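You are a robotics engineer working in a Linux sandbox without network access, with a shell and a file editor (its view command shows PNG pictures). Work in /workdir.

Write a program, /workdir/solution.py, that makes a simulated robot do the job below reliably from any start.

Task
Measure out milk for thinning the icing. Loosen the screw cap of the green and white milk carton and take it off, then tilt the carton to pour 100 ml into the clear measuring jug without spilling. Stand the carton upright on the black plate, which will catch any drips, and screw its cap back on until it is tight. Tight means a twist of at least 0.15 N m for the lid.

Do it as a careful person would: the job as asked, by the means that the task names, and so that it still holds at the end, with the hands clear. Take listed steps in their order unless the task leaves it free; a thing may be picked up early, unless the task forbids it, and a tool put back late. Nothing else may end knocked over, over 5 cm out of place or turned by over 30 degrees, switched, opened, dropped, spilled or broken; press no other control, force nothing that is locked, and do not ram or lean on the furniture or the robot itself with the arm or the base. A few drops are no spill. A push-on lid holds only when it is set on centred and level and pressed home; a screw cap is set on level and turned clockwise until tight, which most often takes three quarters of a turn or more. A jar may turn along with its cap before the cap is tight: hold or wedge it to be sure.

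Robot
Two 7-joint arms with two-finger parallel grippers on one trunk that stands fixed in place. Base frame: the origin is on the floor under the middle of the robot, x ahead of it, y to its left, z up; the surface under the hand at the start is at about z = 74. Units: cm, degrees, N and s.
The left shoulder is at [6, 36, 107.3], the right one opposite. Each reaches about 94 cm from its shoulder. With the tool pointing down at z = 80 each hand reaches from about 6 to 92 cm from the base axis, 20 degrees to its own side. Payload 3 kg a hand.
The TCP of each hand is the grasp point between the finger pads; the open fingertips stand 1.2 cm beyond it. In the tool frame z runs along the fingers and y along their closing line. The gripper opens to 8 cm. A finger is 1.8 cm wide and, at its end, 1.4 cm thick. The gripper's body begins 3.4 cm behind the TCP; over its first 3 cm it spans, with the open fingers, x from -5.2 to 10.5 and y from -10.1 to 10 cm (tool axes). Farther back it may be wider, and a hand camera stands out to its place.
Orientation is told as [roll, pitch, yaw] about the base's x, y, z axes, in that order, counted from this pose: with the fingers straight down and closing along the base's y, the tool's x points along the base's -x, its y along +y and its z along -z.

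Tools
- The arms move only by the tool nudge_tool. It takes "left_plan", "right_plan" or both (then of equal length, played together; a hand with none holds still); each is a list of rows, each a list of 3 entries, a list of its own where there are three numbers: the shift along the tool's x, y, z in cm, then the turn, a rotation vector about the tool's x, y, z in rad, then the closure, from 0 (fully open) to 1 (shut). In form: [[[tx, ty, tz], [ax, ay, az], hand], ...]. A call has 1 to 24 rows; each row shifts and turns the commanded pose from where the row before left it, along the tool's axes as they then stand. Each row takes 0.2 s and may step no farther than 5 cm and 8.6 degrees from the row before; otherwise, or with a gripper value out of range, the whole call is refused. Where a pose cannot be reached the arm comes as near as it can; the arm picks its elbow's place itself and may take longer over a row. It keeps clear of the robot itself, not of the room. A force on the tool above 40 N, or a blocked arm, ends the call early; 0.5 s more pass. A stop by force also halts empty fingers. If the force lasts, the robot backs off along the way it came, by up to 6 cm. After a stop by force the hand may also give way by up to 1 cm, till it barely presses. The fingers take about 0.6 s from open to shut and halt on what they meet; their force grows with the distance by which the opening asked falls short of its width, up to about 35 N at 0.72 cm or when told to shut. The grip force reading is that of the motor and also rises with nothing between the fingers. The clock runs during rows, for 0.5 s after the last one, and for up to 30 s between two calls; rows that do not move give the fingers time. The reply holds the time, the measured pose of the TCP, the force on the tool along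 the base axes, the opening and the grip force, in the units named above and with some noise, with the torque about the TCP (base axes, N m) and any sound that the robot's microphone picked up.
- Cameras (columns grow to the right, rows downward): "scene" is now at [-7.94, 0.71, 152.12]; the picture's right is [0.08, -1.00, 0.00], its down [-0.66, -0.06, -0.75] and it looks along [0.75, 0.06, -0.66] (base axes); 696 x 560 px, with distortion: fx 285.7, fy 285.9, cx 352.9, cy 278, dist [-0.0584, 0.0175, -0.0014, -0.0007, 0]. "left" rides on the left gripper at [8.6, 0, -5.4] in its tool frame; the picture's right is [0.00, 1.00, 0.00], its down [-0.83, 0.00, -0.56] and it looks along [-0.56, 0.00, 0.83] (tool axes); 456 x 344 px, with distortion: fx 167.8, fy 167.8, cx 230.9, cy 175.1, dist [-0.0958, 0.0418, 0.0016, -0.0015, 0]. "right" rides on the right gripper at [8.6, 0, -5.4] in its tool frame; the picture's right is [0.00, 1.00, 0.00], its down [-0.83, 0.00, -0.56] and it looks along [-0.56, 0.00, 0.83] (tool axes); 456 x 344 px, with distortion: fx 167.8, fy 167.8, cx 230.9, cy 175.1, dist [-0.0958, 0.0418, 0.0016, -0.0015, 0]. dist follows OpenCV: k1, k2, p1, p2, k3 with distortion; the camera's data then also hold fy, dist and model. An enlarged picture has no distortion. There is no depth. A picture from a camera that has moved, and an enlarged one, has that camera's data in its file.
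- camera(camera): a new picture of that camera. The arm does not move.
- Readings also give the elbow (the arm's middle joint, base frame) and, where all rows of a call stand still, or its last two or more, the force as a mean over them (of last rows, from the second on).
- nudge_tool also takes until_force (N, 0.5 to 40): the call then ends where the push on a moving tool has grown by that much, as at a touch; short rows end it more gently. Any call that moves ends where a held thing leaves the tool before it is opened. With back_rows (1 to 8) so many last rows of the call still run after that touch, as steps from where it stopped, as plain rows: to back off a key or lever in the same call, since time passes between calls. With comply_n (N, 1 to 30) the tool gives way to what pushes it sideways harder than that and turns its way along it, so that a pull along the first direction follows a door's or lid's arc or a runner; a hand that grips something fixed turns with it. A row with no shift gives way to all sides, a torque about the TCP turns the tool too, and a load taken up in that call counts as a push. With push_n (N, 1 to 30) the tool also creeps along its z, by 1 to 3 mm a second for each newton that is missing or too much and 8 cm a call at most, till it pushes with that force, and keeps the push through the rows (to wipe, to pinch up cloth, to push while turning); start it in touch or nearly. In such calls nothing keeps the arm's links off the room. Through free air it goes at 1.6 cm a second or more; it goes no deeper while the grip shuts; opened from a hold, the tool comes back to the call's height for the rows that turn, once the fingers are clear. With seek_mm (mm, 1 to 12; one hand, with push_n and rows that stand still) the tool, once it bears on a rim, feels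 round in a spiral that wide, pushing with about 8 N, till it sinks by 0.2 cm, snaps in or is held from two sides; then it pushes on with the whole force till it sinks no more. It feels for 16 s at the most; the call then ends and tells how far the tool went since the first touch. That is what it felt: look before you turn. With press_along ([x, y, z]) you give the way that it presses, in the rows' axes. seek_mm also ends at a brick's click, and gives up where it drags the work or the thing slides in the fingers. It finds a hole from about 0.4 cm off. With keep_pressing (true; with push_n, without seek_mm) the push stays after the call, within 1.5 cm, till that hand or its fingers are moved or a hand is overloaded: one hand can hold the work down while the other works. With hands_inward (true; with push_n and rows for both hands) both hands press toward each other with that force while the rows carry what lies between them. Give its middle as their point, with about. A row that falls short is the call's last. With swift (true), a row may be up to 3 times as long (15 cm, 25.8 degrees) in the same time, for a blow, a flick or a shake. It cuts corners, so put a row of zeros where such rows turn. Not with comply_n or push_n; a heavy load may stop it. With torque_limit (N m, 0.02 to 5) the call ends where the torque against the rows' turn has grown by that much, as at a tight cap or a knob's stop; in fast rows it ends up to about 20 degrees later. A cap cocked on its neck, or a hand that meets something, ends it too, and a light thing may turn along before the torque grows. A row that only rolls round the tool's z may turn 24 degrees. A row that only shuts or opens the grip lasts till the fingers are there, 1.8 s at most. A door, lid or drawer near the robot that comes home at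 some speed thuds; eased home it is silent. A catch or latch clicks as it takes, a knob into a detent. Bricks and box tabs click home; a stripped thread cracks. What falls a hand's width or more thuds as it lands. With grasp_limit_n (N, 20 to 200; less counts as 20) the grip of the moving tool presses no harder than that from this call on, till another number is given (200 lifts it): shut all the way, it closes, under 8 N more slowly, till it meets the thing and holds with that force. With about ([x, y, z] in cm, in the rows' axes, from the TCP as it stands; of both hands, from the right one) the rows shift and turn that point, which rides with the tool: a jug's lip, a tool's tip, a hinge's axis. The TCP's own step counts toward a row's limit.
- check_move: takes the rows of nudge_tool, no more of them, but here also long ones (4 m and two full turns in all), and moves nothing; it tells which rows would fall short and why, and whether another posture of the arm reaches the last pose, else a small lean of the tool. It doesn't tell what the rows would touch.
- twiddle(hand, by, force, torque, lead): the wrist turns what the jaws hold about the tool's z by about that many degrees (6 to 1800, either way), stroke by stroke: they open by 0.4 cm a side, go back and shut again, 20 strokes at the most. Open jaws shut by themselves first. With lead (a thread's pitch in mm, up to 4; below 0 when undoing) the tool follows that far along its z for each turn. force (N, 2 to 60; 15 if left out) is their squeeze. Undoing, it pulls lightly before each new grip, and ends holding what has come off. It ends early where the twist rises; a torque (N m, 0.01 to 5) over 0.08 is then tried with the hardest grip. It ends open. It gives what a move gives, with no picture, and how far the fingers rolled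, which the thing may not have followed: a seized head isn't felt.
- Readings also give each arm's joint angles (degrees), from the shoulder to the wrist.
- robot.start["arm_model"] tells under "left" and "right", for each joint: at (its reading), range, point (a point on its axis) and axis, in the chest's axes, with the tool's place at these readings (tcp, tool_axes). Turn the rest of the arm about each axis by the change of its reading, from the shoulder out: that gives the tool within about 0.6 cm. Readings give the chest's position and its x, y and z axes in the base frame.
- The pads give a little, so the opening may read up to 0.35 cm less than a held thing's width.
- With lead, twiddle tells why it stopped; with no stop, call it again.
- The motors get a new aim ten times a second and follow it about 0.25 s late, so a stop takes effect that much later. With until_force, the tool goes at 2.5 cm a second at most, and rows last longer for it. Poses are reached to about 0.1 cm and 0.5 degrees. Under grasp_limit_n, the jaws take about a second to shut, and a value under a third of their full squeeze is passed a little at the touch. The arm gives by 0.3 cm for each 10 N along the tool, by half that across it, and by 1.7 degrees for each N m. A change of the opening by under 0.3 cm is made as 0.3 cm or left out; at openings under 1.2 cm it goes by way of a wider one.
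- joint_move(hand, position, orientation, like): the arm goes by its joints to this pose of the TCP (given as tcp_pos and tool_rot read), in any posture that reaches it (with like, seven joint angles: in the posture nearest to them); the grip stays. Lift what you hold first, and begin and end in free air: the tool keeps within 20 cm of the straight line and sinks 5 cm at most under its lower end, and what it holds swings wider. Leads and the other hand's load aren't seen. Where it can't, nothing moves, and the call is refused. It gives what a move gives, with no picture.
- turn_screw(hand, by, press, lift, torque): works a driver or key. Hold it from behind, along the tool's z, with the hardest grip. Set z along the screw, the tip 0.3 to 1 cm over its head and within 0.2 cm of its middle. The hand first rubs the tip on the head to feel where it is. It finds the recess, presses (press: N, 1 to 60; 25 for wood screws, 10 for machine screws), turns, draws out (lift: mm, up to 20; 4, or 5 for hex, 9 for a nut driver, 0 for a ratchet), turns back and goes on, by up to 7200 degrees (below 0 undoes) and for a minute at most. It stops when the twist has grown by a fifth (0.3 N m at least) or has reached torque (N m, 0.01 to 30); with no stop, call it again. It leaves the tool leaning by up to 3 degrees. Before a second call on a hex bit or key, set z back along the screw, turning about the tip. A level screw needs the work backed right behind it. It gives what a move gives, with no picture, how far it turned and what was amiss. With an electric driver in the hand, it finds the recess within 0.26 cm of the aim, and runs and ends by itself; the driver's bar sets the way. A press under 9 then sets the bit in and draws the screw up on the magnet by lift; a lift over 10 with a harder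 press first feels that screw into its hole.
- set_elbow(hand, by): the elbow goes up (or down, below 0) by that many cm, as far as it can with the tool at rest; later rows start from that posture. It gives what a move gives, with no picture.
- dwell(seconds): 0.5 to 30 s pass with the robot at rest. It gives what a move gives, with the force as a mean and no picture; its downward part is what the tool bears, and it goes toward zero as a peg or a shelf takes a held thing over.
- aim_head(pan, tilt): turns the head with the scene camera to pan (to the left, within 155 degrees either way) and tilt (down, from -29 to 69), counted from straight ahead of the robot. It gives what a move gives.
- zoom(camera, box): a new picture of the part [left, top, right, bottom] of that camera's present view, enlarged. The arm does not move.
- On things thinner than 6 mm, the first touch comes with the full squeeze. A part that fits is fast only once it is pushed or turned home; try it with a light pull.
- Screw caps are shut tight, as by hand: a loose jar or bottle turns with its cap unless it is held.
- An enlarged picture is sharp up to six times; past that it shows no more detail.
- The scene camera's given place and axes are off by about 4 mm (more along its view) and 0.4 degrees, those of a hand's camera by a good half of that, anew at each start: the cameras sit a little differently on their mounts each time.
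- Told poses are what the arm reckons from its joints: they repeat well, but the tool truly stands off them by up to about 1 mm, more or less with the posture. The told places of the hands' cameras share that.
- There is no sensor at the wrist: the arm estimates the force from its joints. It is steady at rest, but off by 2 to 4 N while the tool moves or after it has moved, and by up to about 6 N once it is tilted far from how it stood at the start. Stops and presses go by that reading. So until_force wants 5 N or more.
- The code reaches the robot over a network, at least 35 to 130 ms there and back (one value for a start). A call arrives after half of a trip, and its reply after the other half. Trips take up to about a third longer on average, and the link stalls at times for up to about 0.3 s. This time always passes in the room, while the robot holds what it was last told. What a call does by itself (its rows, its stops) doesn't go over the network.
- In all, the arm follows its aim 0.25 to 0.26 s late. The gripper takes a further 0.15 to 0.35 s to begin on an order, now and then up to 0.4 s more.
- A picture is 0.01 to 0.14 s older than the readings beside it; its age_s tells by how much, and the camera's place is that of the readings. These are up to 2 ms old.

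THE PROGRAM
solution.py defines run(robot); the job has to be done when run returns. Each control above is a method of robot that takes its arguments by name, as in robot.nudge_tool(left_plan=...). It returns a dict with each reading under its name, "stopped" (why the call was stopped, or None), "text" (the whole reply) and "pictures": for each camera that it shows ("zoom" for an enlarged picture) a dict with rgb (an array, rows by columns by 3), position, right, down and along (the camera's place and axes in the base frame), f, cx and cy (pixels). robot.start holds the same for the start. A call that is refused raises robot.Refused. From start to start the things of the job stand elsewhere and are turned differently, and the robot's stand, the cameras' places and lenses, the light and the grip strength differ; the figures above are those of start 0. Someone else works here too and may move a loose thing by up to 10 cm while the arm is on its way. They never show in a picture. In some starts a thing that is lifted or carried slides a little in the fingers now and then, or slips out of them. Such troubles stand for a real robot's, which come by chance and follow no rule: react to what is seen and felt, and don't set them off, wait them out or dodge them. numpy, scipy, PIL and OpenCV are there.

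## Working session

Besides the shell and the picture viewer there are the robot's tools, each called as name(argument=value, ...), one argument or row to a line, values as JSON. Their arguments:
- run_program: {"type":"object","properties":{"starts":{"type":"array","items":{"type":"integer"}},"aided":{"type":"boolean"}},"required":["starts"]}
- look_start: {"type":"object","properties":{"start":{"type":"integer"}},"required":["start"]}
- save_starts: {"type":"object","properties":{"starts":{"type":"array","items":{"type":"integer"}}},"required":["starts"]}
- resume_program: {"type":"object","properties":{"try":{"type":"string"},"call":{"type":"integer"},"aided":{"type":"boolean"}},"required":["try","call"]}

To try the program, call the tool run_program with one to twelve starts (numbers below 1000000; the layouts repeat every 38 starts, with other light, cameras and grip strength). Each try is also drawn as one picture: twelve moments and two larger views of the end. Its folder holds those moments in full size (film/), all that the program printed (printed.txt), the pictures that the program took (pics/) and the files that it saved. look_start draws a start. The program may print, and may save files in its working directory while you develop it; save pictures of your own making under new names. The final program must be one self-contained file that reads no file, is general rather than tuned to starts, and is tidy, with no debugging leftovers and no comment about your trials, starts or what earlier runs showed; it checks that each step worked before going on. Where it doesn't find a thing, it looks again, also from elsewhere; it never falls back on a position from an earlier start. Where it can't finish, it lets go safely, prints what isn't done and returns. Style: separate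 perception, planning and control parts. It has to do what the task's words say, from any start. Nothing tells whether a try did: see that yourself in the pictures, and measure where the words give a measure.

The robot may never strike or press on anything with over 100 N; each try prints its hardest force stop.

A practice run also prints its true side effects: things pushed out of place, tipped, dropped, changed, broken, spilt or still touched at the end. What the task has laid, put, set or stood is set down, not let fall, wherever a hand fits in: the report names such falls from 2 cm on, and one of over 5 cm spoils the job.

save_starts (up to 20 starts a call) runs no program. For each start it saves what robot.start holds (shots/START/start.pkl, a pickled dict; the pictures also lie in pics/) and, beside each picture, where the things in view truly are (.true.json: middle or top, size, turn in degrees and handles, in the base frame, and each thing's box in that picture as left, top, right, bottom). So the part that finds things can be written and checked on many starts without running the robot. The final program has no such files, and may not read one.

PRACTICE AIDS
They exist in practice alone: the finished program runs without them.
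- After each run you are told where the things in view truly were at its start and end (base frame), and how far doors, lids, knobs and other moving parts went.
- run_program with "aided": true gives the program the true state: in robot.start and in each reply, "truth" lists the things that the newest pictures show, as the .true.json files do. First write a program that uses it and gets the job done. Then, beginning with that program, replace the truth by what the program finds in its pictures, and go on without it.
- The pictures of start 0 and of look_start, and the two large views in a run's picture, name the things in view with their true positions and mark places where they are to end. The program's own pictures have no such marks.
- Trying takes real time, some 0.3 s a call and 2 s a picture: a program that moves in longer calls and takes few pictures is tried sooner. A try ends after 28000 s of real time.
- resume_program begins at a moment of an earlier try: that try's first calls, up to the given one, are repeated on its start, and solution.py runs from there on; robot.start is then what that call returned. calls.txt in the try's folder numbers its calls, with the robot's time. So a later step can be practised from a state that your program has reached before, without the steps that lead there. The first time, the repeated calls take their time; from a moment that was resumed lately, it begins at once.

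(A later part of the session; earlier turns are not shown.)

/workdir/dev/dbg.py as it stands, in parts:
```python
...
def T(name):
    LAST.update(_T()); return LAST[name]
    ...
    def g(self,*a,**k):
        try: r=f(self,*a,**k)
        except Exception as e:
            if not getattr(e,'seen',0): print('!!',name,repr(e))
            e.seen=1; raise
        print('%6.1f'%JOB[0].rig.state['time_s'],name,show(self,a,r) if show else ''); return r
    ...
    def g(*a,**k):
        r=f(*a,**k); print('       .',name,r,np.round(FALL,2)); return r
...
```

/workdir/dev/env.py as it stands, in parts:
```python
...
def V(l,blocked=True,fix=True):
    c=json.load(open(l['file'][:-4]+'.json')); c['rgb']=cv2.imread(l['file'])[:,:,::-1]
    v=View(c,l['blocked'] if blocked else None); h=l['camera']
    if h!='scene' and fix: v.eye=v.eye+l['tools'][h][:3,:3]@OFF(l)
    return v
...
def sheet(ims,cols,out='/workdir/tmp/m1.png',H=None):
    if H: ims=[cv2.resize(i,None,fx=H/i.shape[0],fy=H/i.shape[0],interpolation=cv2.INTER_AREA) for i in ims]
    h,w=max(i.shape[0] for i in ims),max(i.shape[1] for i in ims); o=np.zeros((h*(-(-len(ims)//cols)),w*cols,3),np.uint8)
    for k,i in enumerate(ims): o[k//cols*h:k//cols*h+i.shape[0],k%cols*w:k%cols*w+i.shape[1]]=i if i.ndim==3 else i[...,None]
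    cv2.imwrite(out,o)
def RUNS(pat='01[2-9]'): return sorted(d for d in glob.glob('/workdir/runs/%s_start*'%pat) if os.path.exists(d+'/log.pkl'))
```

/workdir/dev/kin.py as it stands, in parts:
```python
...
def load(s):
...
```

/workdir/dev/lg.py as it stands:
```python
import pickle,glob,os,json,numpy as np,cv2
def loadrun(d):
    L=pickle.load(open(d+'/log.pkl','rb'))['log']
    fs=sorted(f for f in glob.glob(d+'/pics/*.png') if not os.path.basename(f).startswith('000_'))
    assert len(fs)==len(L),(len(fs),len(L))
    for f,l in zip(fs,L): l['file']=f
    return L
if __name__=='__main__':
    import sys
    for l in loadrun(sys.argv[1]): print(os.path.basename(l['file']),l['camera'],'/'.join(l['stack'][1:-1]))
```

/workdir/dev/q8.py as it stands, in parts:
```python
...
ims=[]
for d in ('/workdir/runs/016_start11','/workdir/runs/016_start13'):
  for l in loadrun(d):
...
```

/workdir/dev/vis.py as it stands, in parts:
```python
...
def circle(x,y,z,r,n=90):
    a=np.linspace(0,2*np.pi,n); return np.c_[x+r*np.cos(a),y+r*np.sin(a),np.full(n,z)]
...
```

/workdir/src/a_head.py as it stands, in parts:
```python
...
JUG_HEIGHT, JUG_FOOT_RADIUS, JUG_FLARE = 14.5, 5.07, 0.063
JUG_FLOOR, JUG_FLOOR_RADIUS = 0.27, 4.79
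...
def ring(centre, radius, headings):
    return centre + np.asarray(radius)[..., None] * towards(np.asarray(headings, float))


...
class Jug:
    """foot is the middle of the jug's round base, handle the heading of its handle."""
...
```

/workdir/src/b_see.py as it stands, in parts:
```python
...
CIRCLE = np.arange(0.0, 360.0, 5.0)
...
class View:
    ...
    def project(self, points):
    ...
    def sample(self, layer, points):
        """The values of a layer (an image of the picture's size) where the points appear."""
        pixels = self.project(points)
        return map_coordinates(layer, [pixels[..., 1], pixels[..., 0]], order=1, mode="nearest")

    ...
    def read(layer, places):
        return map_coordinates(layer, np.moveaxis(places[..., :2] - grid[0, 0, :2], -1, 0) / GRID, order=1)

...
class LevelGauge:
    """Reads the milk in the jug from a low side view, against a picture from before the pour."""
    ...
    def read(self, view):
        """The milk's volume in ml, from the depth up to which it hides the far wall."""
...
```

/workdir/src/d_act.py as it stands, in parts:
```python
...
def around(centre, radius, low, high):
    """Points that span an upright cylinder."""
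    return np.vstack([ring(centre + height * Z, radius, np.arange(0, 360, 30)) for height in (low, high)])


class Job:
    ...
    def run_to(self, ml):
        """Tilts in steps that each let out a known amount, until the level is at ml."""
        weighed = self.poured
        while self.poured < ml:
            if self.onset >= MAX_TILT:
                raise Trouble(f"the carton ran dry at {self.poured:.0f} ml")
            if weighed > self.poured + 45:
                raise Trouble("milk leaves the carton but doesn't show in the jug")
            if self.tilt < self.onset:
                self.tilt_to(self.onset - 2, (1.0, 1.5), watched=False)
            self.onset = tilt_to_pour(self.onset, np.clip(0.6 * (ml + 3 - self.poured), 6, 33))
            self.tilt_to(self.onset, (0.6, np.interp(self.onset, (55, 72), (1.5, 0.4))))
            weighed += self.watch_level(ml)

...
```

```bash
cd /workdir; sed -n 1,330p src/c_plan.py
```

```text
# ==================================================================== PLANNING
GRIP_HEIGHT = 8.5           # of the right hand's grasp above the carton's foot
HIGH_GRIP = 20.3            # the same, for a grasp over the jug's rim
STAND_OFF = 9.5             # the right hand comes down this far from the grasp
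READY_Z = 114.0             # at this height the level hand clears everything
CROSS_Z = 104.0             # and at this one the hand that points down
CARRY_GAP = 4.5             # under the carton's foot while it is carried
WAIT_GAP = 3.0              # the carton waits this far from where its tilt begins
LOOK_GAP = 6.0              # the left hand looks at the cap or the neck from this far above
LOOKOUT_Z = 122.0           # of the left camera while it looks at the jug or the plate
PICK_HEIGHT = 0.7           # of the left hand's grasp point above the middle of the lying cap
GAUGE_HEIGHT = 10.5         # of the left camera above the table while it reads the level
GAUGE_TILT = 45.0           # no milk flows up to this tilt
MAX_TILT = 97.0
SAFE_GAP = 1.0              # least planned distance from any thing
ARM_GAP = 3.0               # least planned distance between the arms
LEFT_REACH = 72.5           # from the shoulder, over the table, with the hand pointing down
HIGH_REACH = 62.0           # the same at the height where it parks
ELBOW_OPEN = 36.0           # the elbow's angle near which the arm is stretched out

# Tilt, the lip's distance short of the jug's axis, the lip's height above the table.
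POUR_TRACK = np.array([(0, 20.0, 27.8), (20, 13.5, 27.0), (30, 10.0, 26.0), (40, 6.0, 24.8), (50, 2.5, 23.7),
                       (55, 1.2, 23.2), (60, 0.0, 22.9), (65, -1.2, 22.6), (70, -1.5, 21.7), (75, -1.5, 20.9),
                       (80, -1.5, 20.0), (85, -1.5, 19.3), (90, -1.5, 18.7), (100, -1.0, 18.4)])
POUR_ASIDE = 0.8            # the lip stays this far to the hand's side of the jug's axis

HAND_POINTS = np.vstack([box_surface((-2.4, -10.1, -10.0), (2.4, 10.1, -3.4), 1.7),
                         box_surface((-3.2, -5.0, -10.0), (3.2, 5.0, -5.0), 3.4),
                         box_surface((7.0, -1.6, -7.6), (10.6, 1.6, -3.4), 2.2),
                         box_surface((-0.9, -5.6, -3.4), (0.9, 5.6, 1.2), 2.3)])
CARTON_POINTS = box_surface((-CARTON_HALF, -CARTON_HALF, 0), (CARTON_HALF, CARTON_HALF, CARTON_TOP), 1.4)
HAND_BALLS = np.array([(0, y, -6.7, 4.3) for y in (-7, -3.5, 0, 3.5, 7)] + [(8.8, 0, -5.5, 2.8), (0, 0, -1, 3.0)])


def level_hand(heading):
    """Fingers level and along the heading, camera on top."""
    ahead = towards(heading)
    return np.c_[Z, np.cross(ahead, Z), ahead]


def down_hand(yaw):
    return turn(Z, yaw) @ FINGERS_DOWN


def grasp_pose(foot, heading, height, back=0.0):
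    """With the grasp point on the carton's axis the palm touches its face, which keeps it from swinging."""
    return pose(foot + height * Z - back * towards(heading), level_hand(heading))


def hold_at(height):
    """The carton's pose in the right hand's axes; the carton's own x runs along the fingers."""
    return np.linalg.inv(grasp_pose(np.zeros(3), 0.0, height))


def raised_to(matrix, z):
    return pose(at_height(place_of(matrix), z), matrix[:3, :3])


def standing_pose(foot, heading, hold):
    """The right hand's pose that has the carton upright at foot."""
    return pose(foot, turn(Z, heading)) @ np.linalg.inv(hold)


def pouring_pose(jug, heading, side, hold, tilt, short, height):
    """The right hand's pose that has the carton tilted toward the jug, from its left (side 1) or right (-1)."""
    ahead = towards(heading)
    lip = jug.foot + short * towards(heading + 90 * side) - POUR_ASIDE * ahead + height * Z
    rotation = turn(ahead, side * tilt) @ level_hand(heading)
    return pose(lip - rotation @ carry(hold, (0, -side * LIP_RADIUS, LIP_HEIGHT)), rotation)


@dataclass
class PourTrack:
    """Where the lip goes as the carton tilts: rows as in POUR_TRACK."""
    heading: float
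    side: int
    rows: np.ndarray
    detour: float           # how far it strays from the usual track where milk may flow

    @classmethod
    def around(cls, jug, heading, side, hold):
        """The usual track, drawn back or raised where the hand or the carton would come near the jug."""
        body = np.vstack([HAND_POINTS, carry(hold, CARTON_POINTS)])
        rows, detour = [], 0.0
        for tilt, short, height in POUR_TRACK:
            weight = np.interp(tilt, (50, 70), (0.3, 1.5))
            changes = itertools.product((0, 0.7, 1.5, 2.5, 4), (0, 0.6, 1.2, 2, 3))
            for back, up in sorted(changes, key=lambda change: weight * change[0] + change[1]):
                hand = pouring_pose(jug, heading, side, hold, tilt, short + back, height + up)
                if jug.distance(carry(hand, body)).min() >= SAFE_GAP + 0.3:
                    break
            else:
                return None
            rows.append((tilt, short + back, height + up))
            if 60 < tilt <= 90:
                detour = max(detour, weight * back + up)
        return cls(heading, side, np.array(rows), detour)

    def pose_at(self, jug, hold, tilt):
        short, height = (np.interp(tilt, self.rows[:, 0], self.rows[:, i]) for i in (1, 2))
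        return pouring_pose(jug, self.heading, self.side, hold, tilt, short, height)


def carton_holds(tilt):
    """How much milk stays in the carton at this tilt."""
    width = 2 * CARTON_HALF - 0.1
    behind_lip = np.linspace(LIP_HEIGHT - CARTON_TOP, LIP_HEIGHT, 200)
    depth = np.clip(width / 2 - LIP_RADIUS + behind_lip / np.tan(np.radians(tilt)), 0, width)
    return float(depth.mean() * width * CARTON_TOP)


def tilt_to_pour(tilt, ml):
    """The tilt at which the carton holds so much less than at this one."""
    tilts = np.arange(MAX_TILT, GAUGE_TILT - 10, -0.5)
    return float(np.interp(carton_holds(tilt) - ml, [carton_holds(t) for t in tilts], tilts))


def viewing_pose(eye, target, raised=8.0):
    """A hand's pose with its camera at eye and the target that many degrees from the
    picture's middle, on the side away from the fingers."""
    sight = target - eye
    rise = np.degrees(np.arctan2(sight[2], np.hypot(sight[0], sight[1])))
    rotation = turn(Z, heading_of(sight)) @ turn(Y, CAMERA_LEAN - 90 - rise - raised) @ FINGERS_DOWN
    return pose(eye - rotation @ CAMERA_PLACE, rotation)


LEFT_PARK = pose((33.0, 50.0, 120.0), down_hand(0.0))
SURVEY_POSES = {"left": viewing_pose(np.array([42.0, 26.0, 124.0]), np.array([63.0, -2.0, 80.0]), 14.0),
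                "right": viewing_pose(np.array([42.0, -34.0, 124.0]), np.array([64.0, -22.0, 80.0]), 14.0)}


class Arm:
    """Kinematics and a coarse shape of one arm."""

    def __init__(self, start, hand):
        model, chest = start["arm_model"][hand], np.array(start["chest position"])
        self.home = np.array(model["at"])
        self.low, self.high = np.array(model["range"]).T
        self.low[3] = ELBOW_OPEN
        self.points = np.array(model["point"]) + chest
        self.axes = unit(np.array(model["axis"]))
        axes = Rotation.from_matrix(np.array(model["tool_axes"]).T).as_matrix()
        self.tool = pose(np.array(model["tcp"]) + chest, axes)
        self.shoulder = self.points[0]
        self.bulge = 7.0 if hand == "right" else -7.0       # of the forearm, along the wrist's axis

    def forward(self, joints):
        """The tool's pose, and a point and the direction of each joint's axis."""
        rotation, shift = np.eye(3), np.zeros(3)
        points, axes = np.empty((7, 3)), np.empty((7, 3))
        for i in range(7):
            points[i], axes[i] = rotation @ self.points[i] + shift, rotation @ self.axes[i]
            step = turn(axes[i], joints[i] - self.home[i])
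            rotation, shift = step @ rotation, step @ (shift - points[i]) + points[i]
        return pose(shift, rotation) @ self.tool, points, axes

    def solve(self, goal, joints, rounds=12):
        """The joint angles for a pose, by the least motion from joints; None if there are none."""
        joints = np.array(joints, float)
        for _ in range(rounds):
            tool, points, axes = self.forward(joints)
            error = np.r_[(place_of(goal) - place_of(tool)) / 30, rotation_vector(goal[:3, :3] @ tool[:3, :3].T)]
            if np.linalg.norm(error) < 3e-3:
                return joints
            jacobian = np.vstack([np.cross(axes, place_of(tool) - points).T / 30, axes.T])
            change = jacobian.T @ np.linalg.solve(jacobian @ jacobian.T + 1e-3 * np.eye(6), error)
            joints = np.clip(joints + np.degrees(change) * min(1, 0.4 / np.abs(change).max()), self.low, self.high)
        return None

    def freedom(self, joints):
        """Degrees left to the nearest joint limit."""
        return float(np.minimum(joints - self.low, self.high - joints).min())

    def follow(self, joints, route):
        """The postures along a route of poses; None where a joint comes near its limit."""
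        postures, last = [np.array(joints, float)], self.forward(joints)[0]
        least = min(4.0, self.freedom(postures[0]) - 0.5)
        for goal in route:
            for step in between(last, goal, 4.0, 10.0):
                postures.append(self.solve(step, postures[-1]))
                if postures[-1] is None or self.freedom(postures[-1]) < least:
                    return None
            last = goal
        return postures

    def shape(self, joints, hold=None, fine=False):
        """Balls (x, y, z, radius) that cover the links, the hand and a held carton."""
        tool, points, axes = self.forward(joints)
        wrist, across, fingers = points[4], axes[5], tool[:3, 2]
        forearm = axes[4] * np.sign(axes[4] @ (wrist - points[3]))
        centres = [points[2], points[3], wrist]
        centres += [wrist - back * forearm for back in (22, 29, 36)]
        centres += [wrist - back * forearm + self.bulge * across for back in (0, 6, 12, 17)]
        centres += [points[6] - back * fingers for back in (4, 8, 12.5)]
        balls = [np.c_[centres, [7.5, 7.5, 5.5] + [6.5] * 3 + [5.7] * 4 + [5.2] * 3]]
        parts = [(tool, HAND_POINTS if fine else HAND_BALLS)]
        if hold is not None:
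            parts.append((tool @ hold, CARTON_POINTS if fine else CARTON_BALLS))
        for frame, part in parts:
            balls.append(np.c_[carry(frame, part[:, :3]), np.zeros(len(part)) if fine else part[:, 3]])
        return np.vstack(balls)

    def sweep(self, postures, hold=None, fine=False):
        return np.vstack([self.shape(joints, hold, fine) for joints in postures])


def gap_to(things, balls):
    return min(float((thing.distance(balls[:, :3]) - balls[:, 3]).min()) for thing in things)


def gap_between(balls, others):
    spans = np.linalg.norm(balls[:, None, :3] - others[None, :, :3], axis=-1)
    return float((spans - balls[:, None, 3] - others[None, :, 3]).min())


def spread(spots, costs, apart):
    """The spots, the cheapest first, less those near to a cheaper one."""
    kept = []
    for spot in spots[np.argsort(costs)]:
        if all(np.linalg.norm(spot - other) >= apart for other in kept):
            kept.append(spot)
    return kept


def headroom(balls):
    return float((balls[:, 2] - balls[:, 3]).min()) - TABLE


@dataclass
class Grasp:
    heading: float
    height: float
    ready: np.ndarray       # the posture above the place where the hand comes down
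    holding: np.ndarray     # the posture at the grasp
    merit: float


@dataclass
class Carry:
    heading: float
    route: list
    postures: list
    merit: float


@dataclass
class Pour:
    track: PourTrack
    route: list             # to the place where the carton waits beside the jug
    waiting: np.ndarray     # the posture there
    tilting: list           # the postures from the tilt at which the level must be in view
    merit: float


class Planner:
    """Chooses grasps and routes that are within reach and clear of the things."""

    def __init__(self, start):
        self.left, self.right = Arm(start, "left"), Arm(start, "right")
        self.parked_joints = self.left.solve(LEFT_PARK, (-20, -25, 0, 130, 0, 75, -20), 40)
        self.parked = self.left.shape(self.parked_joints)

    def comfort(self, postures, gap):
        """Room to the joint limits and to the things, each counted up to what is ample."""
        return min(min(self.right.freedom(joints) for joints in postures), 20.0) / 8 + min(gap, 3.0)

    def left_bearing(self, spot):
        return heading_of(spot - self.left.shoulder)

    def left_reaches(self, spots):
        return np.linalg.norm((spots - self.left.shoulder)[..., :2], axis=-1) < LEFT_REACH

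    def across(self, start, goal):
        """The left hand's way to a pose over the things: high as far as the arm reaches there, then slanting."""
        if start[2, 3] < goal[2, 3] + 5:
            return [raised_to(start, goal[2, 3]), goal]
        out = (place_of(goal) - self.left.shoulder)[:2]
        turning = self.left.shoulder[:2] + out * min(1.0, HIGH_REACH / np.linalg.norm(out))
        return [pose(at_height(turning, start[2, 3]), goal[:3, :3]), goal]

    def over_cap(self, foot):
        """The left arm's posture over the cap of a carton at foot; None if it can't work there."""
        bearing, joints = self.left_bearing(foot), None
        for height in (CAP_TOP + LOOK_GAP, CAP_TOP):
            seed = (-bearing, 20, 0, 90, 0, 60, -45) if joints is None else joints
            joints = self.left.solve(pose(foot + height * Z, down_hand(bearing - 45)), seed, 40)
            if joints is None or self.left.freedom(joints) < 3:
                return None
        return joints

    def arms_apart(self, foot, right_joints):
        left_joints = self.over_cap(foot)
        if left_joints is None:
            return -np.inf
        return gap_between(self.left.shape(left_joints), self.right.shape(right_joints))

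    def grasps(self, carton, things, height):
        """The side grasps of the standing carton that can be made, the best first."""
        bearing, found = heading_of(carton.foot - self.right.shoulder), []
        for heading in carton.yaw + np.arange(0, 360, 90):
            aside = wrap(heading - bearing)
            if abs(aside) > 135:
                continue
            goal, back = (grasp_pose(carton.foot, heading, height, b) for b in (0.0, STAND_OFF))
            bent = 180 - max(30, abs(aside))
            for swivel, wrist in itertools.product((-50, -30, -10, 15), (-bent, bent, 0)):
                holding = self.right.solve(goal, (bearing - 0.7 * swivel, 40, swivel, 120, wrist, 60, 0), 40)
                postures = None if holding is None else self.right.follow(holding, [back, raised_to(back, READY_Z)])
                if postures is None:
                    continue
                balls = self.right.sweep(postures, fine=True)
                gap = gap_to(things, balls)
                apart = gap_between(self.right.sweep(postures[::3]), self.parked)
                if gap >= SAFE_GAP and headroom(balls) > 2.5 and apart >= ARM_GAP:
                    merit = self.comfort(postures, gap) - abs(swivel + 20) / 60
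                    found.append(Grasp(wrap(heading), height, postures[-1], holding, merit))
        return sorted(found, key=lambda grasp: -grasp.merit)

    def transfer(self, joints, hold, goal, things):
        """The lowest clear way to take the upright carton to the hand's pose goal: route, postures, gap."""
        start = self.right.forward(joints)[0]
        needed, best = min(SAFE_GAP - 0.2, gap_to(things, self.right.shape(joints, hold, True)) - 0.5), None
        for under, drawn_in in itertools.product((CARRY_GAP, JUG_HEIGHT + 3.0), (0.0, 8.0, -8.0, 16.0, 24.0)):
            ends = [shifted(end, max(0.0, TABLE + under - place_of(end @ hold)[2]) * Z) for end in (start, goal)]
            middle = blend(*ends, 0.5)
            middle = shifted(middle, drawn_in * towards(heading_of(self.right.shoulder - place_of(middle))))
            route = [ends[0], middle, ends[1], goal]
            postures = self.right.follow(joints, route)
            if postures is None and drawn_in == 0:
                break
```

```bash
cd /workdir; sed -n 331,530p src/c_plan.py
```

```text
            gap = -np.inf if postures is None else gap_to(things, self.right.sweep(postures[1:], hold, fine=True))
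            if gap >= SAFE_GAP + 0.5:
                return route, postures, gap
            if gap >= needed:
                needed, best = gap + 0.2, (route, postures, gap)
        return best

    def pours(self, joints, hold, jug):
        """The ways to bring the carton beside the jug and tilt it there, the best first."""
        bearing, found = heading_of(jug.foot - self.right.shoulder), []
        for side, heading in itertools.product((1, -1), bearing + np.arange(-110, -10, 8)):
            track = PourTrack.around(jug, heading, side, hold)
            if track is None:
                continue
            tilts = [track.pose_at(jug, hold, tilt) for tilt in np.arange(0, 96, 5)]
            way = self.transfer(joints, hold, shifted(tilts[0], WAIT_GAP * towards(heading + 90 * side)), [jug])
            postures = way and self.right.follow(way[1][-1], tilts)
            if not postures:
                continue
            gap = gap_to([jug], self.right.sweep(postures, hold, fine=True))
            if gap >= SAFE_GAP - 0.2:
                merit = self.comfort(way[1] + postures, 2 * gap) - len(way[1]) / 30 - track.detour
                tilting = [q for q in postures if self.right.forward(q)[0][2, 0] < np.cos(np.radians(GAUGE_TILT - 1))]
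                found.append(Pour(track, way[0], way[1][-1], tilting, merit))
        return sorted(found, key=lambda pour: -pour.merit)

    def left_way(self, left_joints, route, right_balls):
        """How far the left arm stays from the right one along a route, and from its joint limits."""
        postures = self.left.follow(left_joints, route)
        if postures is None:
            return -np.inf, 0.0
        apart = gap_between(self.left.sweep(postures[:0:-2]), right_balls)
        return apart, min(self.left.freedom(joints) for joints in postures)

    def gauge_route(self, left_joints, jug, plate, pour, hold):
        """The left hand's way to a place from where it sees the jug's base while milk may flow."""
        waiting = self.right.shape(pour.waiting, hold)
        moving = np.vstack([waiting, self.right.sweep(pour.tilting[::3], hold)])
        skin = self.right.sweep(pour.tilting[::2], hold, fine=True)
        skin = skin[skin[:, 2] - skin[:, 3] < TABLE + GAUGE_HEIGHT + 2]
        level, best = jug.foot + 2.2 * Z, (-np.inf, None)
        for direction, distance in itertools.product(np.arange(50, 150, 8), (38.0, 44.0, 50.0)):
            eye = jug.foot + distance * towards(direction) + GAUGE_HEIGHT * Z
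            seen = ring(level, JUG_FOOT_RADIUS, heading_of(eye - level) + np.array([90, 135, 180, 225, 270]))
            sight = (seen + np.linspace(0, 0.8, 17)[:, None, None] * (eye - seen)).reshape(-1, 3)
            view = gap_between(np.c_[sight, np.zeros(len(sight))], skin)
            low_sight = np.linspace(ring(jug.foot, JUG_FOOT_RADIUS, heading_of(eye - level)), eye, 20)
            if eye[0] < 30 or view < 1.0 or plate.distance(low_sight).min() < 0.3:
                continue
            goal = viewing_pose(eye, level)
            route = [raised_to(goal, READY_Z), goal]
            apart, freedom = self.left_way(left_joints, route, moving)
            if apart >= ARM_GAP:
                merit = min(view, 2.5) + min(apart, 8) / 3 + min(freedom, 20) / 8 - distance / 8
                best = max(best, (merit, route), key=lambda option: option[0])
        return best[1]

    def pour_with_gauge(self, joints, hold, jug, plate):
        """The best pour whose level the left camera can read, and the left hand's way for that."""
        for pour in self.pours(joints, hold, jug)[:8]:
            route = self.gauge_route(self.parked_joints, jug, plate, pour, hold)
            if route is not None:
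                return pour, route
        return None, None

    def lookouts(self, left_joints, targets, right_balls):
        """Ways for the left hand to high places from where it sees the targets, the best first."""
        centre, found = targets.mean(0), []
        inward = heading_of(self.left.shoulder - centre)
        start = self.left.forward(left_joints)[0]
        for distance, aside in itertools.product((14.0, 26.0, 38.0, 50.0, 62.0), (-70, -45, -20, 0, 25)):
            eye = at_height(centre, LOOKOUT_Z) + distance * towards(inward + aside)
            route = [raised_to(start, max(start[2, 3], READY_Z)), viewing_pose(eye, centre, 12.0)]
            apart, freedom = self.left_way(left_joints, route, right_balls)
            if apart >= ARM_GAP:
                seen = 1 - hidden(eye, targets, right_balls).mean()
                found.append((10 * seen - distance / 12 + min(apart, 8) / 5 + min(freedom, 20) / 10, route))
        return [route for _, route in sorted(found, key=lambda option: -option[0])]

    def set_downs(self, joints, hold, foot, things, asides):
        """The ways to stand the held carton at foot and withdraw the hand, the best first."""
        bearing, found = heading_of(foot - self.right.shoulder), []
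        for heading in bearing + asides:
            goal = standing_pose(foot, heading, hold)
            way = self.transfer(joints, hold, goal, things)
            back = shifted(goal, -STAND_OFF * towards(heading))
            leaving = way and self.right.follow(way[1][-1], [back, raised_to(back, READY_Z)])
            if not leaving:
                continue
            balls = self.right.sweep(leaving, fine=True)
            gap = gap_to(things, balls)
            if gap >= SAFE_GAP and headroom(balls) > 2.5:
                merit = self.comfort(way[1] + leaving, min(gap, way[2])) - abs(wrap(heading - bearing + 40)) / 60
                found.append(Carry(heading, way[0], way[1], merit))
        return sorted(found, key=lambda way: -way.merit)

    def onto_plate(self, joints, hold, plate, jug):
        """The way to stand the carton on the plate, as near its middle as the arms reach."""
        inward = towards(heading_of(self.right.shoulder - plate.foot))
        for offset in (0.0, 1.2, 1.8, 2.4, 3.0):
            foot = plate.foot + offset * inward + PLATE_FLOOR * Z
            for way in self.set_downs(joints, hold, foot, [jug], np.r_[-100:-30:8, -28:-4:4]):
                if self.arms_apart(foot, way.postures[-1]) >= ARM_GAP:
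                    return way
        return None

    def onto_free_spot(self, joints, hold, jug, plate, room, needs):
        """The way to stand the carton on bare table nearby, from where the job can go on."""
        now = place_of(self.right.forward(joints)[0] @ hold)
        spots = np.array([(x, y, TABLE) for x in np.arange(44, 72, 1.5) for y in np.arange(-24, 22, 1.5)])
        spots = spots[(room(spots) > 5.2) & (jug.distance(spots + 8 * Z) > 10)]
        spots = spots[self.left_reaches(spots)]
        costs = np.linalg.norm(spots - now, axis=1) - 2 * np.minimum(jug.distance(spots + 8 * Z), 14)
        for spot in spread(spots, costs, 3.5)[:16]:
            for way in self.set_downs(joints, hold, spot, [jug, plate], np.r_[-70:-10:10, 20:110:10]):
                if self.final_grasp(Carton(spot, way.heading), jug, plate, *needs) is not None:
                    return way
        return None

    def final_grasp(self, carton, jug, plate, to_pour, to_plate):
        """A low grasp for the rest of the job: with the wrist turned over, as pouring needs,
        and room for the left hand at the cap."""
        hold, best = hold_at(GRIP_HEIGHT), (-np.inf, None)
        grasps = [grasp for grasp in self.grasps(carton, [jug, plate], GRIP_HEIGHT)
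                  if grasp.holding[4] < -20 and self.arms_apart(carton.foot, grasp.holding) >= ARM_GAP]
        for grasp in grasps[:4]:
            if not to_pour:
                if not to_plate or self.onto_plate(grasp.holding, hold, plate, jug) is not None:
                    return grasp
                continue
            pour = self.pour_with_gauge(grasp.holding, hold, jug, plate)[0]
            if pour is not None and self.onto_plate(pour.waiting, hold, plate, jug) is not None:
                best = max(best, (pour.merit + grasp.merit / 2, grasp), key=lambda option: option[0])
                if pour.track.detour == 0:
                    break
        return best[1]

    def any_grasp(self, carton, jug, plate):
        """A grasp that does for shifting the carton."""
        for height in (GRIP_HEIGHT, HIGH_GRIP):
            for grasp in self.grasps(carton, [jug, plate], height):
                return grasp
        return None

    def down_to(self, left_joints, cap, things, right_balls):
        """The left hand's way, over the things and straight down, to its grasp of a cap lying at
        that place; None if there is none from which the camera sees the cap."""
        start, best = self.left.forward(left_joints)[0], (-np.inf, None)
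        for yaw in self.left_bearing(cap) + np.arange(-120, 121, 30):
            goal = pose(cap + PICK_HEIGHT * Z, down_hand(yaw))
            sight = np.linspace(cap + Z, carry(goal, CAMERA_PLACE) + LOOK_GAP * Z, 8)
            if min(thing.distance(np.vstack([carry(goal, HAND_POINTS), sight])).min() for thing in things) < 2 * SAFE_GAP:
                continue
            route = [*self.across(start, raised_to(goal, CROSS_Z)), goal]
            postures = self.left.follow(left_joints, route)
            if postures is not None:
                apart = gap_between(self.left.sweep(postures[:0:-2]), right_balls)
                gap = gap_to(things, self.left.sweep(postures[:0:-2], fine=True))
                if apart >= ARM_GAP and gap >= SAFE_GAP:
                    merit = min(apart, 8) / 4 + min(gap, 4) + min(self.left.freedom(postures[-1]), 30) / 10 - len(postures) / 10
                    best = max(best, (merit, route), key=lambda option: option[0])
        return best[1]

    def reaches_after(self, way, hold, cap, jug):
        """Whether the left hand gets at the cap once the carton has gone that way and is still held."""
        stood = Carton(place_of(way.route[-1] @ hold), way.heading)
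        balls = self.right.shape(way.postures[-1]) + (0, 0, 0, 1.5)       # its posture will differ a little
        return self.down_to(self.parked_joints, cap, [stood, jug], balls) is not None

    def to_cap_spot(self, left_joints, right_joints, carton, jug, room, later):
        """The left hand's way to stand the cap on bare table, if it can be at a spot that later(spot) accepts."""
        spots = np.array([(x, y, TABLE) for x in np.arange(44, 82, 1.0) for y in np.arange(-20, 35, 1.0)])
        spots = spots[(room(spots) > 2.9) & (carton.distance(spots + Z) > 4.5) & (jug.distance(spots + 8 * Z) > 9)]
        spots = spots[self.left_reaches(spots)]
        costs = np.linalg.norm(spots - self.left.shoulder, axis=1) / 8 - spots[:, 1] / 8 - np.minimum(room(spots), 5)
        first = None
        for spot in spread(spots + CAP_HEIGHT / 2 * Z, costs, 3.0)[:40]:
            if first is None or later(spot):
                route = self.down_to(left_joints, spot, [carton, jug], self.right.shape(right_joints))
                if route and later(spot):
                    return route
                first = first or route
        return first

    def swing_gap(self, start, end, things):
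        """How far the right arm stays from the things when it goes by its joints."""
        return gap_to(things, self.right.sweep(np.linspace(start, end, 12)))

    def in_the_way(self, left_joints, way, hold):
        """Whether the left arm, where it is, would be near the right one as that carries the carton."""
        return gap_between(self.left.shape(left_joints), self.right.sweep(way.postures, hold)) < 2 * ARM_GAP

    def parking_gap(self, left_joints, right_balls):
        """How far the left arm stays from the right one when it parks by its joints."""
        return gap_between(self.left.sweep(np.linspace(left_joints, self.parked_joints, 12)), right_balls)
```

```bash
cd /workdir/dev; cat > g.py <<'E'
from env import *
def gauge_seqs(pat='02[0-9]'):
    for d in RUNS(pat):
        try: L=loadrun(d)
        except Exception as e: continue
        G=[l for l in L if 'level_view' in l['stack']]
        if len(G)<4: continue
        first=[i for i,l in enumerate(G) if 'meter_out' not in l['stack']]
        G=G[first[-1]:] if len(G)-first[-1]>3 else G[first[0]:]
        yield d,G
def strip(v,g,off,rad=lambda d:JUG_FLOOR_RADIUS+JUG_FLARE*d):
    D=g.DEPTHS[:,None]
    P=ring(g.foot+(JUG_FLOOR+D[...,None])*Z,rad(D),g.facing+off)
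    return np.stack([v.sample(v.rgb[...,c],P) for c in range(3)],-1)
E
cat > q23.py <<'E'
from g import *
ims=[]
for d,G in gauge_seqs(sys.argv[1]):
    v0=V(G[0]); g=LevelGauge(v0,Jug(*G[0]['jug']))
    l=G[-1]; v=V(l)
    P=around(g.foot,5.8,-0.3,3.0) if 0 else np.vstack([ring(g.foot+h*Z,5.8,CIRCLE) for h in(-0.3,3.0)])
    p=v.project(P); a,b=p.min(0).astype(int).clip(0),p.max(0).astype(int)
    im=v.rgb[a[1]:b[1],a[0]:b[0]].astype(np.uint8)[:,:,::-1]
    if v.axes[2,1]>0: im=im[::-1,::-1]
    im=cv2.resize(im,(230,110)).copy(); cv2.putText(im,'%s %.0f'%(d[-12:].split('/')[-1].replace('start',''),g.read(v)),(2,12),0,.4,(0,0,255),1)
    ims.append(im)
sheet(ims[:60],6)
print(len(ims))
E
python3 q23.py '02[0-9]'
```

```text
46
```

View /workdir/tmp/m1.png

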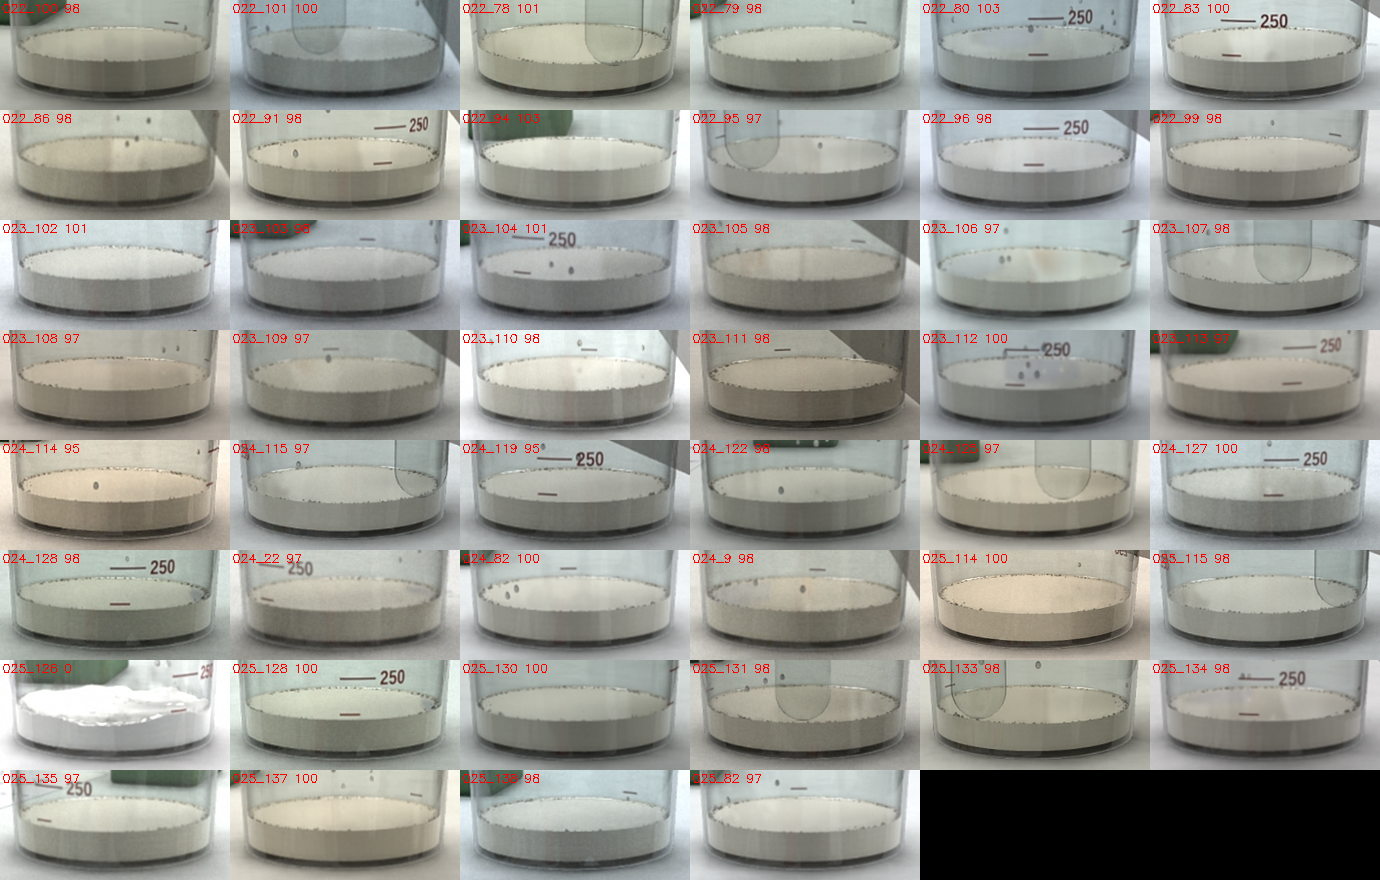

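```bash
cd /workdir/dev; cat > mk_g.py <<'E'
from g import *
out={}
for d,G in gauge_seqs('0[12][0-9]'):
    if d<'/workdir/runs/016': continue
    v0=V(G[0]); g=LevelGauge(v0,Jug(*G[0]['jug']))
    if g.contrast<0.38: continue
    D=g.DEPTHS[:,None]
    def wall(off): return ring(g.foot+(JUG_FLOOR+D[...,None])*Z,JUG_FLOOR_RADIUS+JUG_FLARE*D,g.facing+off)
    W=[wall(np.linspace(130,230,120)),wall(np.linspace(-60,60,120))]
    rec=[]
    for l in G:
        v=V(l)
        rec.append(dict(t=l['t'],tilt=l['tilt'],old=g.read(v),settled='watch_level' not in l['stack'],
            logs=[np.stack([v.sample(v.logs[...,c],w) for c in range(3)],-1).astype(np.float16) for w in W],
            top=[v.sample(v.rgb.max(2),w).astype(np.uint8) for w in W]))
    out[d[14:].replace('start','')]=rec
pickle.dump(out,open('../tmp/g.pkl','wb')); print(len(out))
E
time python3 mk_g.py; cat > q24.py <<'E'
from env import *
S=pickle.load(open('../tmp/g.pkl','rb')); D=LevelGauge.DEPTHS
ims=[]
keys=[k for k in S if k>'022'][::3]+['025_126']
for k in keys:
    R=S[k]; R=[R[0]]+[r for r in R if r['tilt']>R[-2]['tilt']-9][-22:]
    cols=[[],[]]
    for r in R:
        n=r['logs'][1].astype(float).mean(2); n0=R[0]['logs'][1].astype(float).mean(2)
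        cols[0].append(gaussian_filter1d(n.mean(1),4,order=1)*10/0.3)
        f=r['logs'][0].astype(float)-R[0]['logs'][0].astype(float)
        m=np.clip(f[...,0]-f[...,1],-.07,.07).mean(1)
        cols[1].append(-gaussian_filter1d(m,8,order=1)*20/0.05)
    im=np.hstack([np.repeat(np.array(c).T[::-1],7,1) for c in cols])
    im=cv2.cvtColor(np.clip(100+155*im,0,255).astype(np.uint8),cv2.COLOR_GRAY2BGR)
    for i,r in enumerate(R):
        h=r['old']/ (np.pi*4.83**2); y=len(D)-1-int((h+0.02+0.8)/0.02)
        for o in (0,7*len(R)): cv2.circle(im,(o+7*i+3,y),1,(0,0,255),-1)
    cv2.putText(im,k,(2,12),0,.4,(0,255,255),1); ims.append(im)
sheet(ims,4)
E
python3 q24.py
```

```text
66
real	3m44.338s
user	3m32.509s
sys	0m4.258s
```

View /workdir/tmp/m1.png

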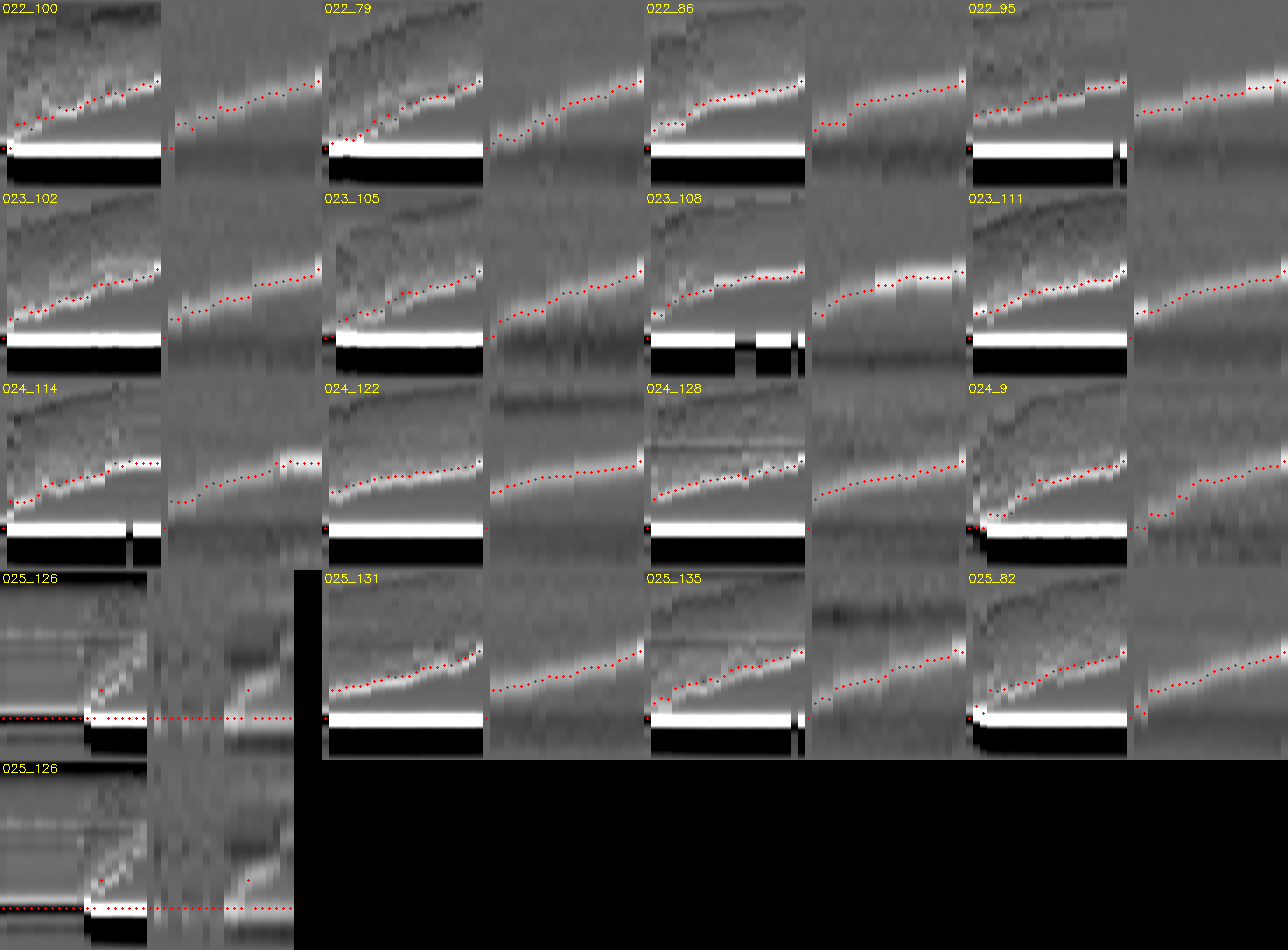

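```bash
cd /workdir/dev; cat > mk_g.py <<'E'
from g import *
from multiprocessing import Pool
cv2.setNumThreads(1)
def one(a):
    d,G=a
    v0=V(G[0]); g=LevelGauge(v0,Jug(*G[0]['jug']))
    if g.contrast<0.38: return None
    D=g.DEPTHS[:,None]
    def wall(off): return ring(g.foot+(JUG_FLOOR+D[...,None])*Z,JUG_FLOOR_RADIUS+JUG_FLARE*D,g.facing+off)
    W=[wall(np.linspace(130,230,60)),wall(np.linspace(-60,60,60))]
    rec=[]
    for l in G:
        v=V(l); b=cv2.GaussianBlur(v.rgb,(0,0),0.6)
        rec.append(dict(t=l['t'],tilt=l['tilt'],old=g.read(v),settled='watch_level' not in l['stack'],
            rgb=np.array([np.stack([v.sample(b[...,c],w) for c in range(3)],-1) for w in W]).astype(np.float16)))
    return d[14:].replace('start',''),rec
jobs=[a for a in gauge_seqs('0[12][0-9]') if a[0]>'/workdir/runs/016']
with Pool(2) as p: out=dict(r for r in p.map(one,jobs,1) if r)
pickle.dump(out,open('../tmp/g.pkl','wb')); print(len(out))
E
time python3 mk_g.py; python3 - <<'E'
from env import *
S=pickle.load(open('../tmp/g.pkl','rb')); D=LevelGauge.DEPTHS
for k in ('025_126','023_110','022_94','023_111'):
    R=S[k]; print(k)
    for i in (0,-4,-1):
        for w in (0,1): print(i,w,' '.join('%d,%d,%d'%tuple(np.median(R[i]['rgb'][w,j].astype(float),0)) for j in range(10,190,15)))
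print(D[10:190:15])
E
```

```text
66
025_126
0 0 246,250,247 246,251,247 251,253,253 254,254,254 254,254,254 254,254,254 253,254,253 216,223,219 138,150,140 116,134,114 115,137,114 117,144,117
0 1 254,254,254 244,245,245 227,229,228 238,241,238 242,245,243 246,250,247 246,251,247 247,251,248 254,254,254 254,254,254 254,254,254 253,253,253
-4 0 224,225,221 246,247,242 254,254,253 254,254,254 252,253,251 230,235,232 215,222,217 198,205,200 125,135,126 108,125,106 106,126,106 109,132,107
-4 1 176,175,175 107,106,106 123,123,121 175,177,175 177,179,178 207,208,204 226,227,223 252,253,250 254,254,253 247,250,248 232,237,235 213,218,214
-1 0 185,186,184 200,200,196 241,241,237 253,254,251 254,254,253 254,254,254 254,254,254 192,197,193 125,133,125 109,123,106 107,127,107 108,132,107
-1 1 166,166,167 103,102,102 125,126,124 176,177,176 178,180,179 177,179,178 193,194,192 222,222,218 253,253,251 253,253,252 254,254,254 235,238,236
023_110
0 0 200,204,202 205,210,206 218,226,224 223,232,229 221,231,228 222,232,229 226,236,234 230,240,238 231,241,238 229,239,236 231,241,239 231,241,239
0 1 205,207,207 194,198,198 177,180,179 186,192,190 191,197,195 195,202,200 203,210,208 208,217,216 218,226,224 220,229,227 221,231,228 224,234,231
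-4 0 164,166,164 194,197,192 202,204,200 209,211,207 215,218,214 220,223,219 216,221,218 204,212,210 210,219,218 213,222,220 214,223,221 215,224,222
-4 1 133,135,136 80,81,80 105,107,105 136,138,137 136,138,135 134,136,135 169,171,168 195,198,195 205,207,204 210,213,211 217,220,216 204,213,212
-1 0 145,142,134 200,197,185 217,215,201 224,222,209 227,225,212 232,230,217 231,229,215 224,234,231 230,240,237 231,240,238 233,242,239 234,243,241
-1 1 138,139,139 86,86,85 116,115,109 143,142,134 143,142,133 142,140,131 140,138,129 210,208,197 219,217,204 224,223,210 227,226,215 225,230,225
022_94
0 0 169,176,173 168,176,173 175,185,181 180,191,187 179,189,185 174,185,181 151,161,157 136,145,140 129,138,133 140,149,144 159,171,164 166,179,172
0 1 186,191,190 170,176,175 153,159,156 164,171,168 167,174,170 167,175,171 165,174,170 168,177,173 177,188,183 179,190,187 176,186,182 163,174,169
-4 0 146,150,147 160,163,159 177,182,177 195,200,195 201,207,202 207,214,209 163,171,166 118,124,119 114,120,114 129,136,130 131,139,132 145,155,148
-4 1 130,133,132 71,72,72 101,104,102 132,137,133 134,138,135 133,138,134 155,160,157 175,180,175 186,193,187 195,201,196 202,208,204 165,174,170
-1 0 144,144,134 180,182,171 199,201,189 207,209,197 214,216,203 220,222,209 217,220,206 151,159,154 140,149,143 156,167,161 169,183,175 179,193,186
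-1 1 144,146,144 78,80,77 113,114,106 145,145,135 147,148,136 146,147,136 146,147,136 194,195,184 202,204,192 209,211,199 215,217,205 196,207,202
023_111
0 0 161,158,146 166,163,151 170,169,157 174,174,161 175,174,162 173,172,160 174,174,161 177,177,164 179,178,166 179,179,166 175,175,162 176,175,162
0 1 163,158,148 156,152,142 148,145,135 154,152,141 156,154,143 160,157,145 161,158,146 164,162,150 168,167,156 173,172,160 172,172,159 173,172,159
-4 0 140,137,126 161,155,144 182,177,164 190,184,170 196,191,176 198,193,178 175,172,159 174,173,160 177,176,163 178,177,164 175,174,161 176,176,163
-4 1 124,121,112 67,64,59 88,85,78 110,106,98 112,108,100 112,107,99 153,150,137 163,158,146 182,177,163 185,180,166 191,187,172 170,169,157
-1 0 104,96,83 148,141,125 160,153,135 169,160,142 174,165,146 175,166,147 167,158,139 155,154,143 160,159,148 161,161,150 158,158,146 159,158,146
-1 1 108,103,96 57,54,49 80,74,66 97,91,80 97,92,80 97,92,80 97,89,77 153,146,130 160,153,135 163,155,137 166,159,140 161,155,140
[-0.6 -0.3  0.   0.3  0.6  0.9  1.2  1.5  1.8  2.1  2.4  2.7]
real	1m17.801s
user	2m28.410s
sys	0m1.712s
```

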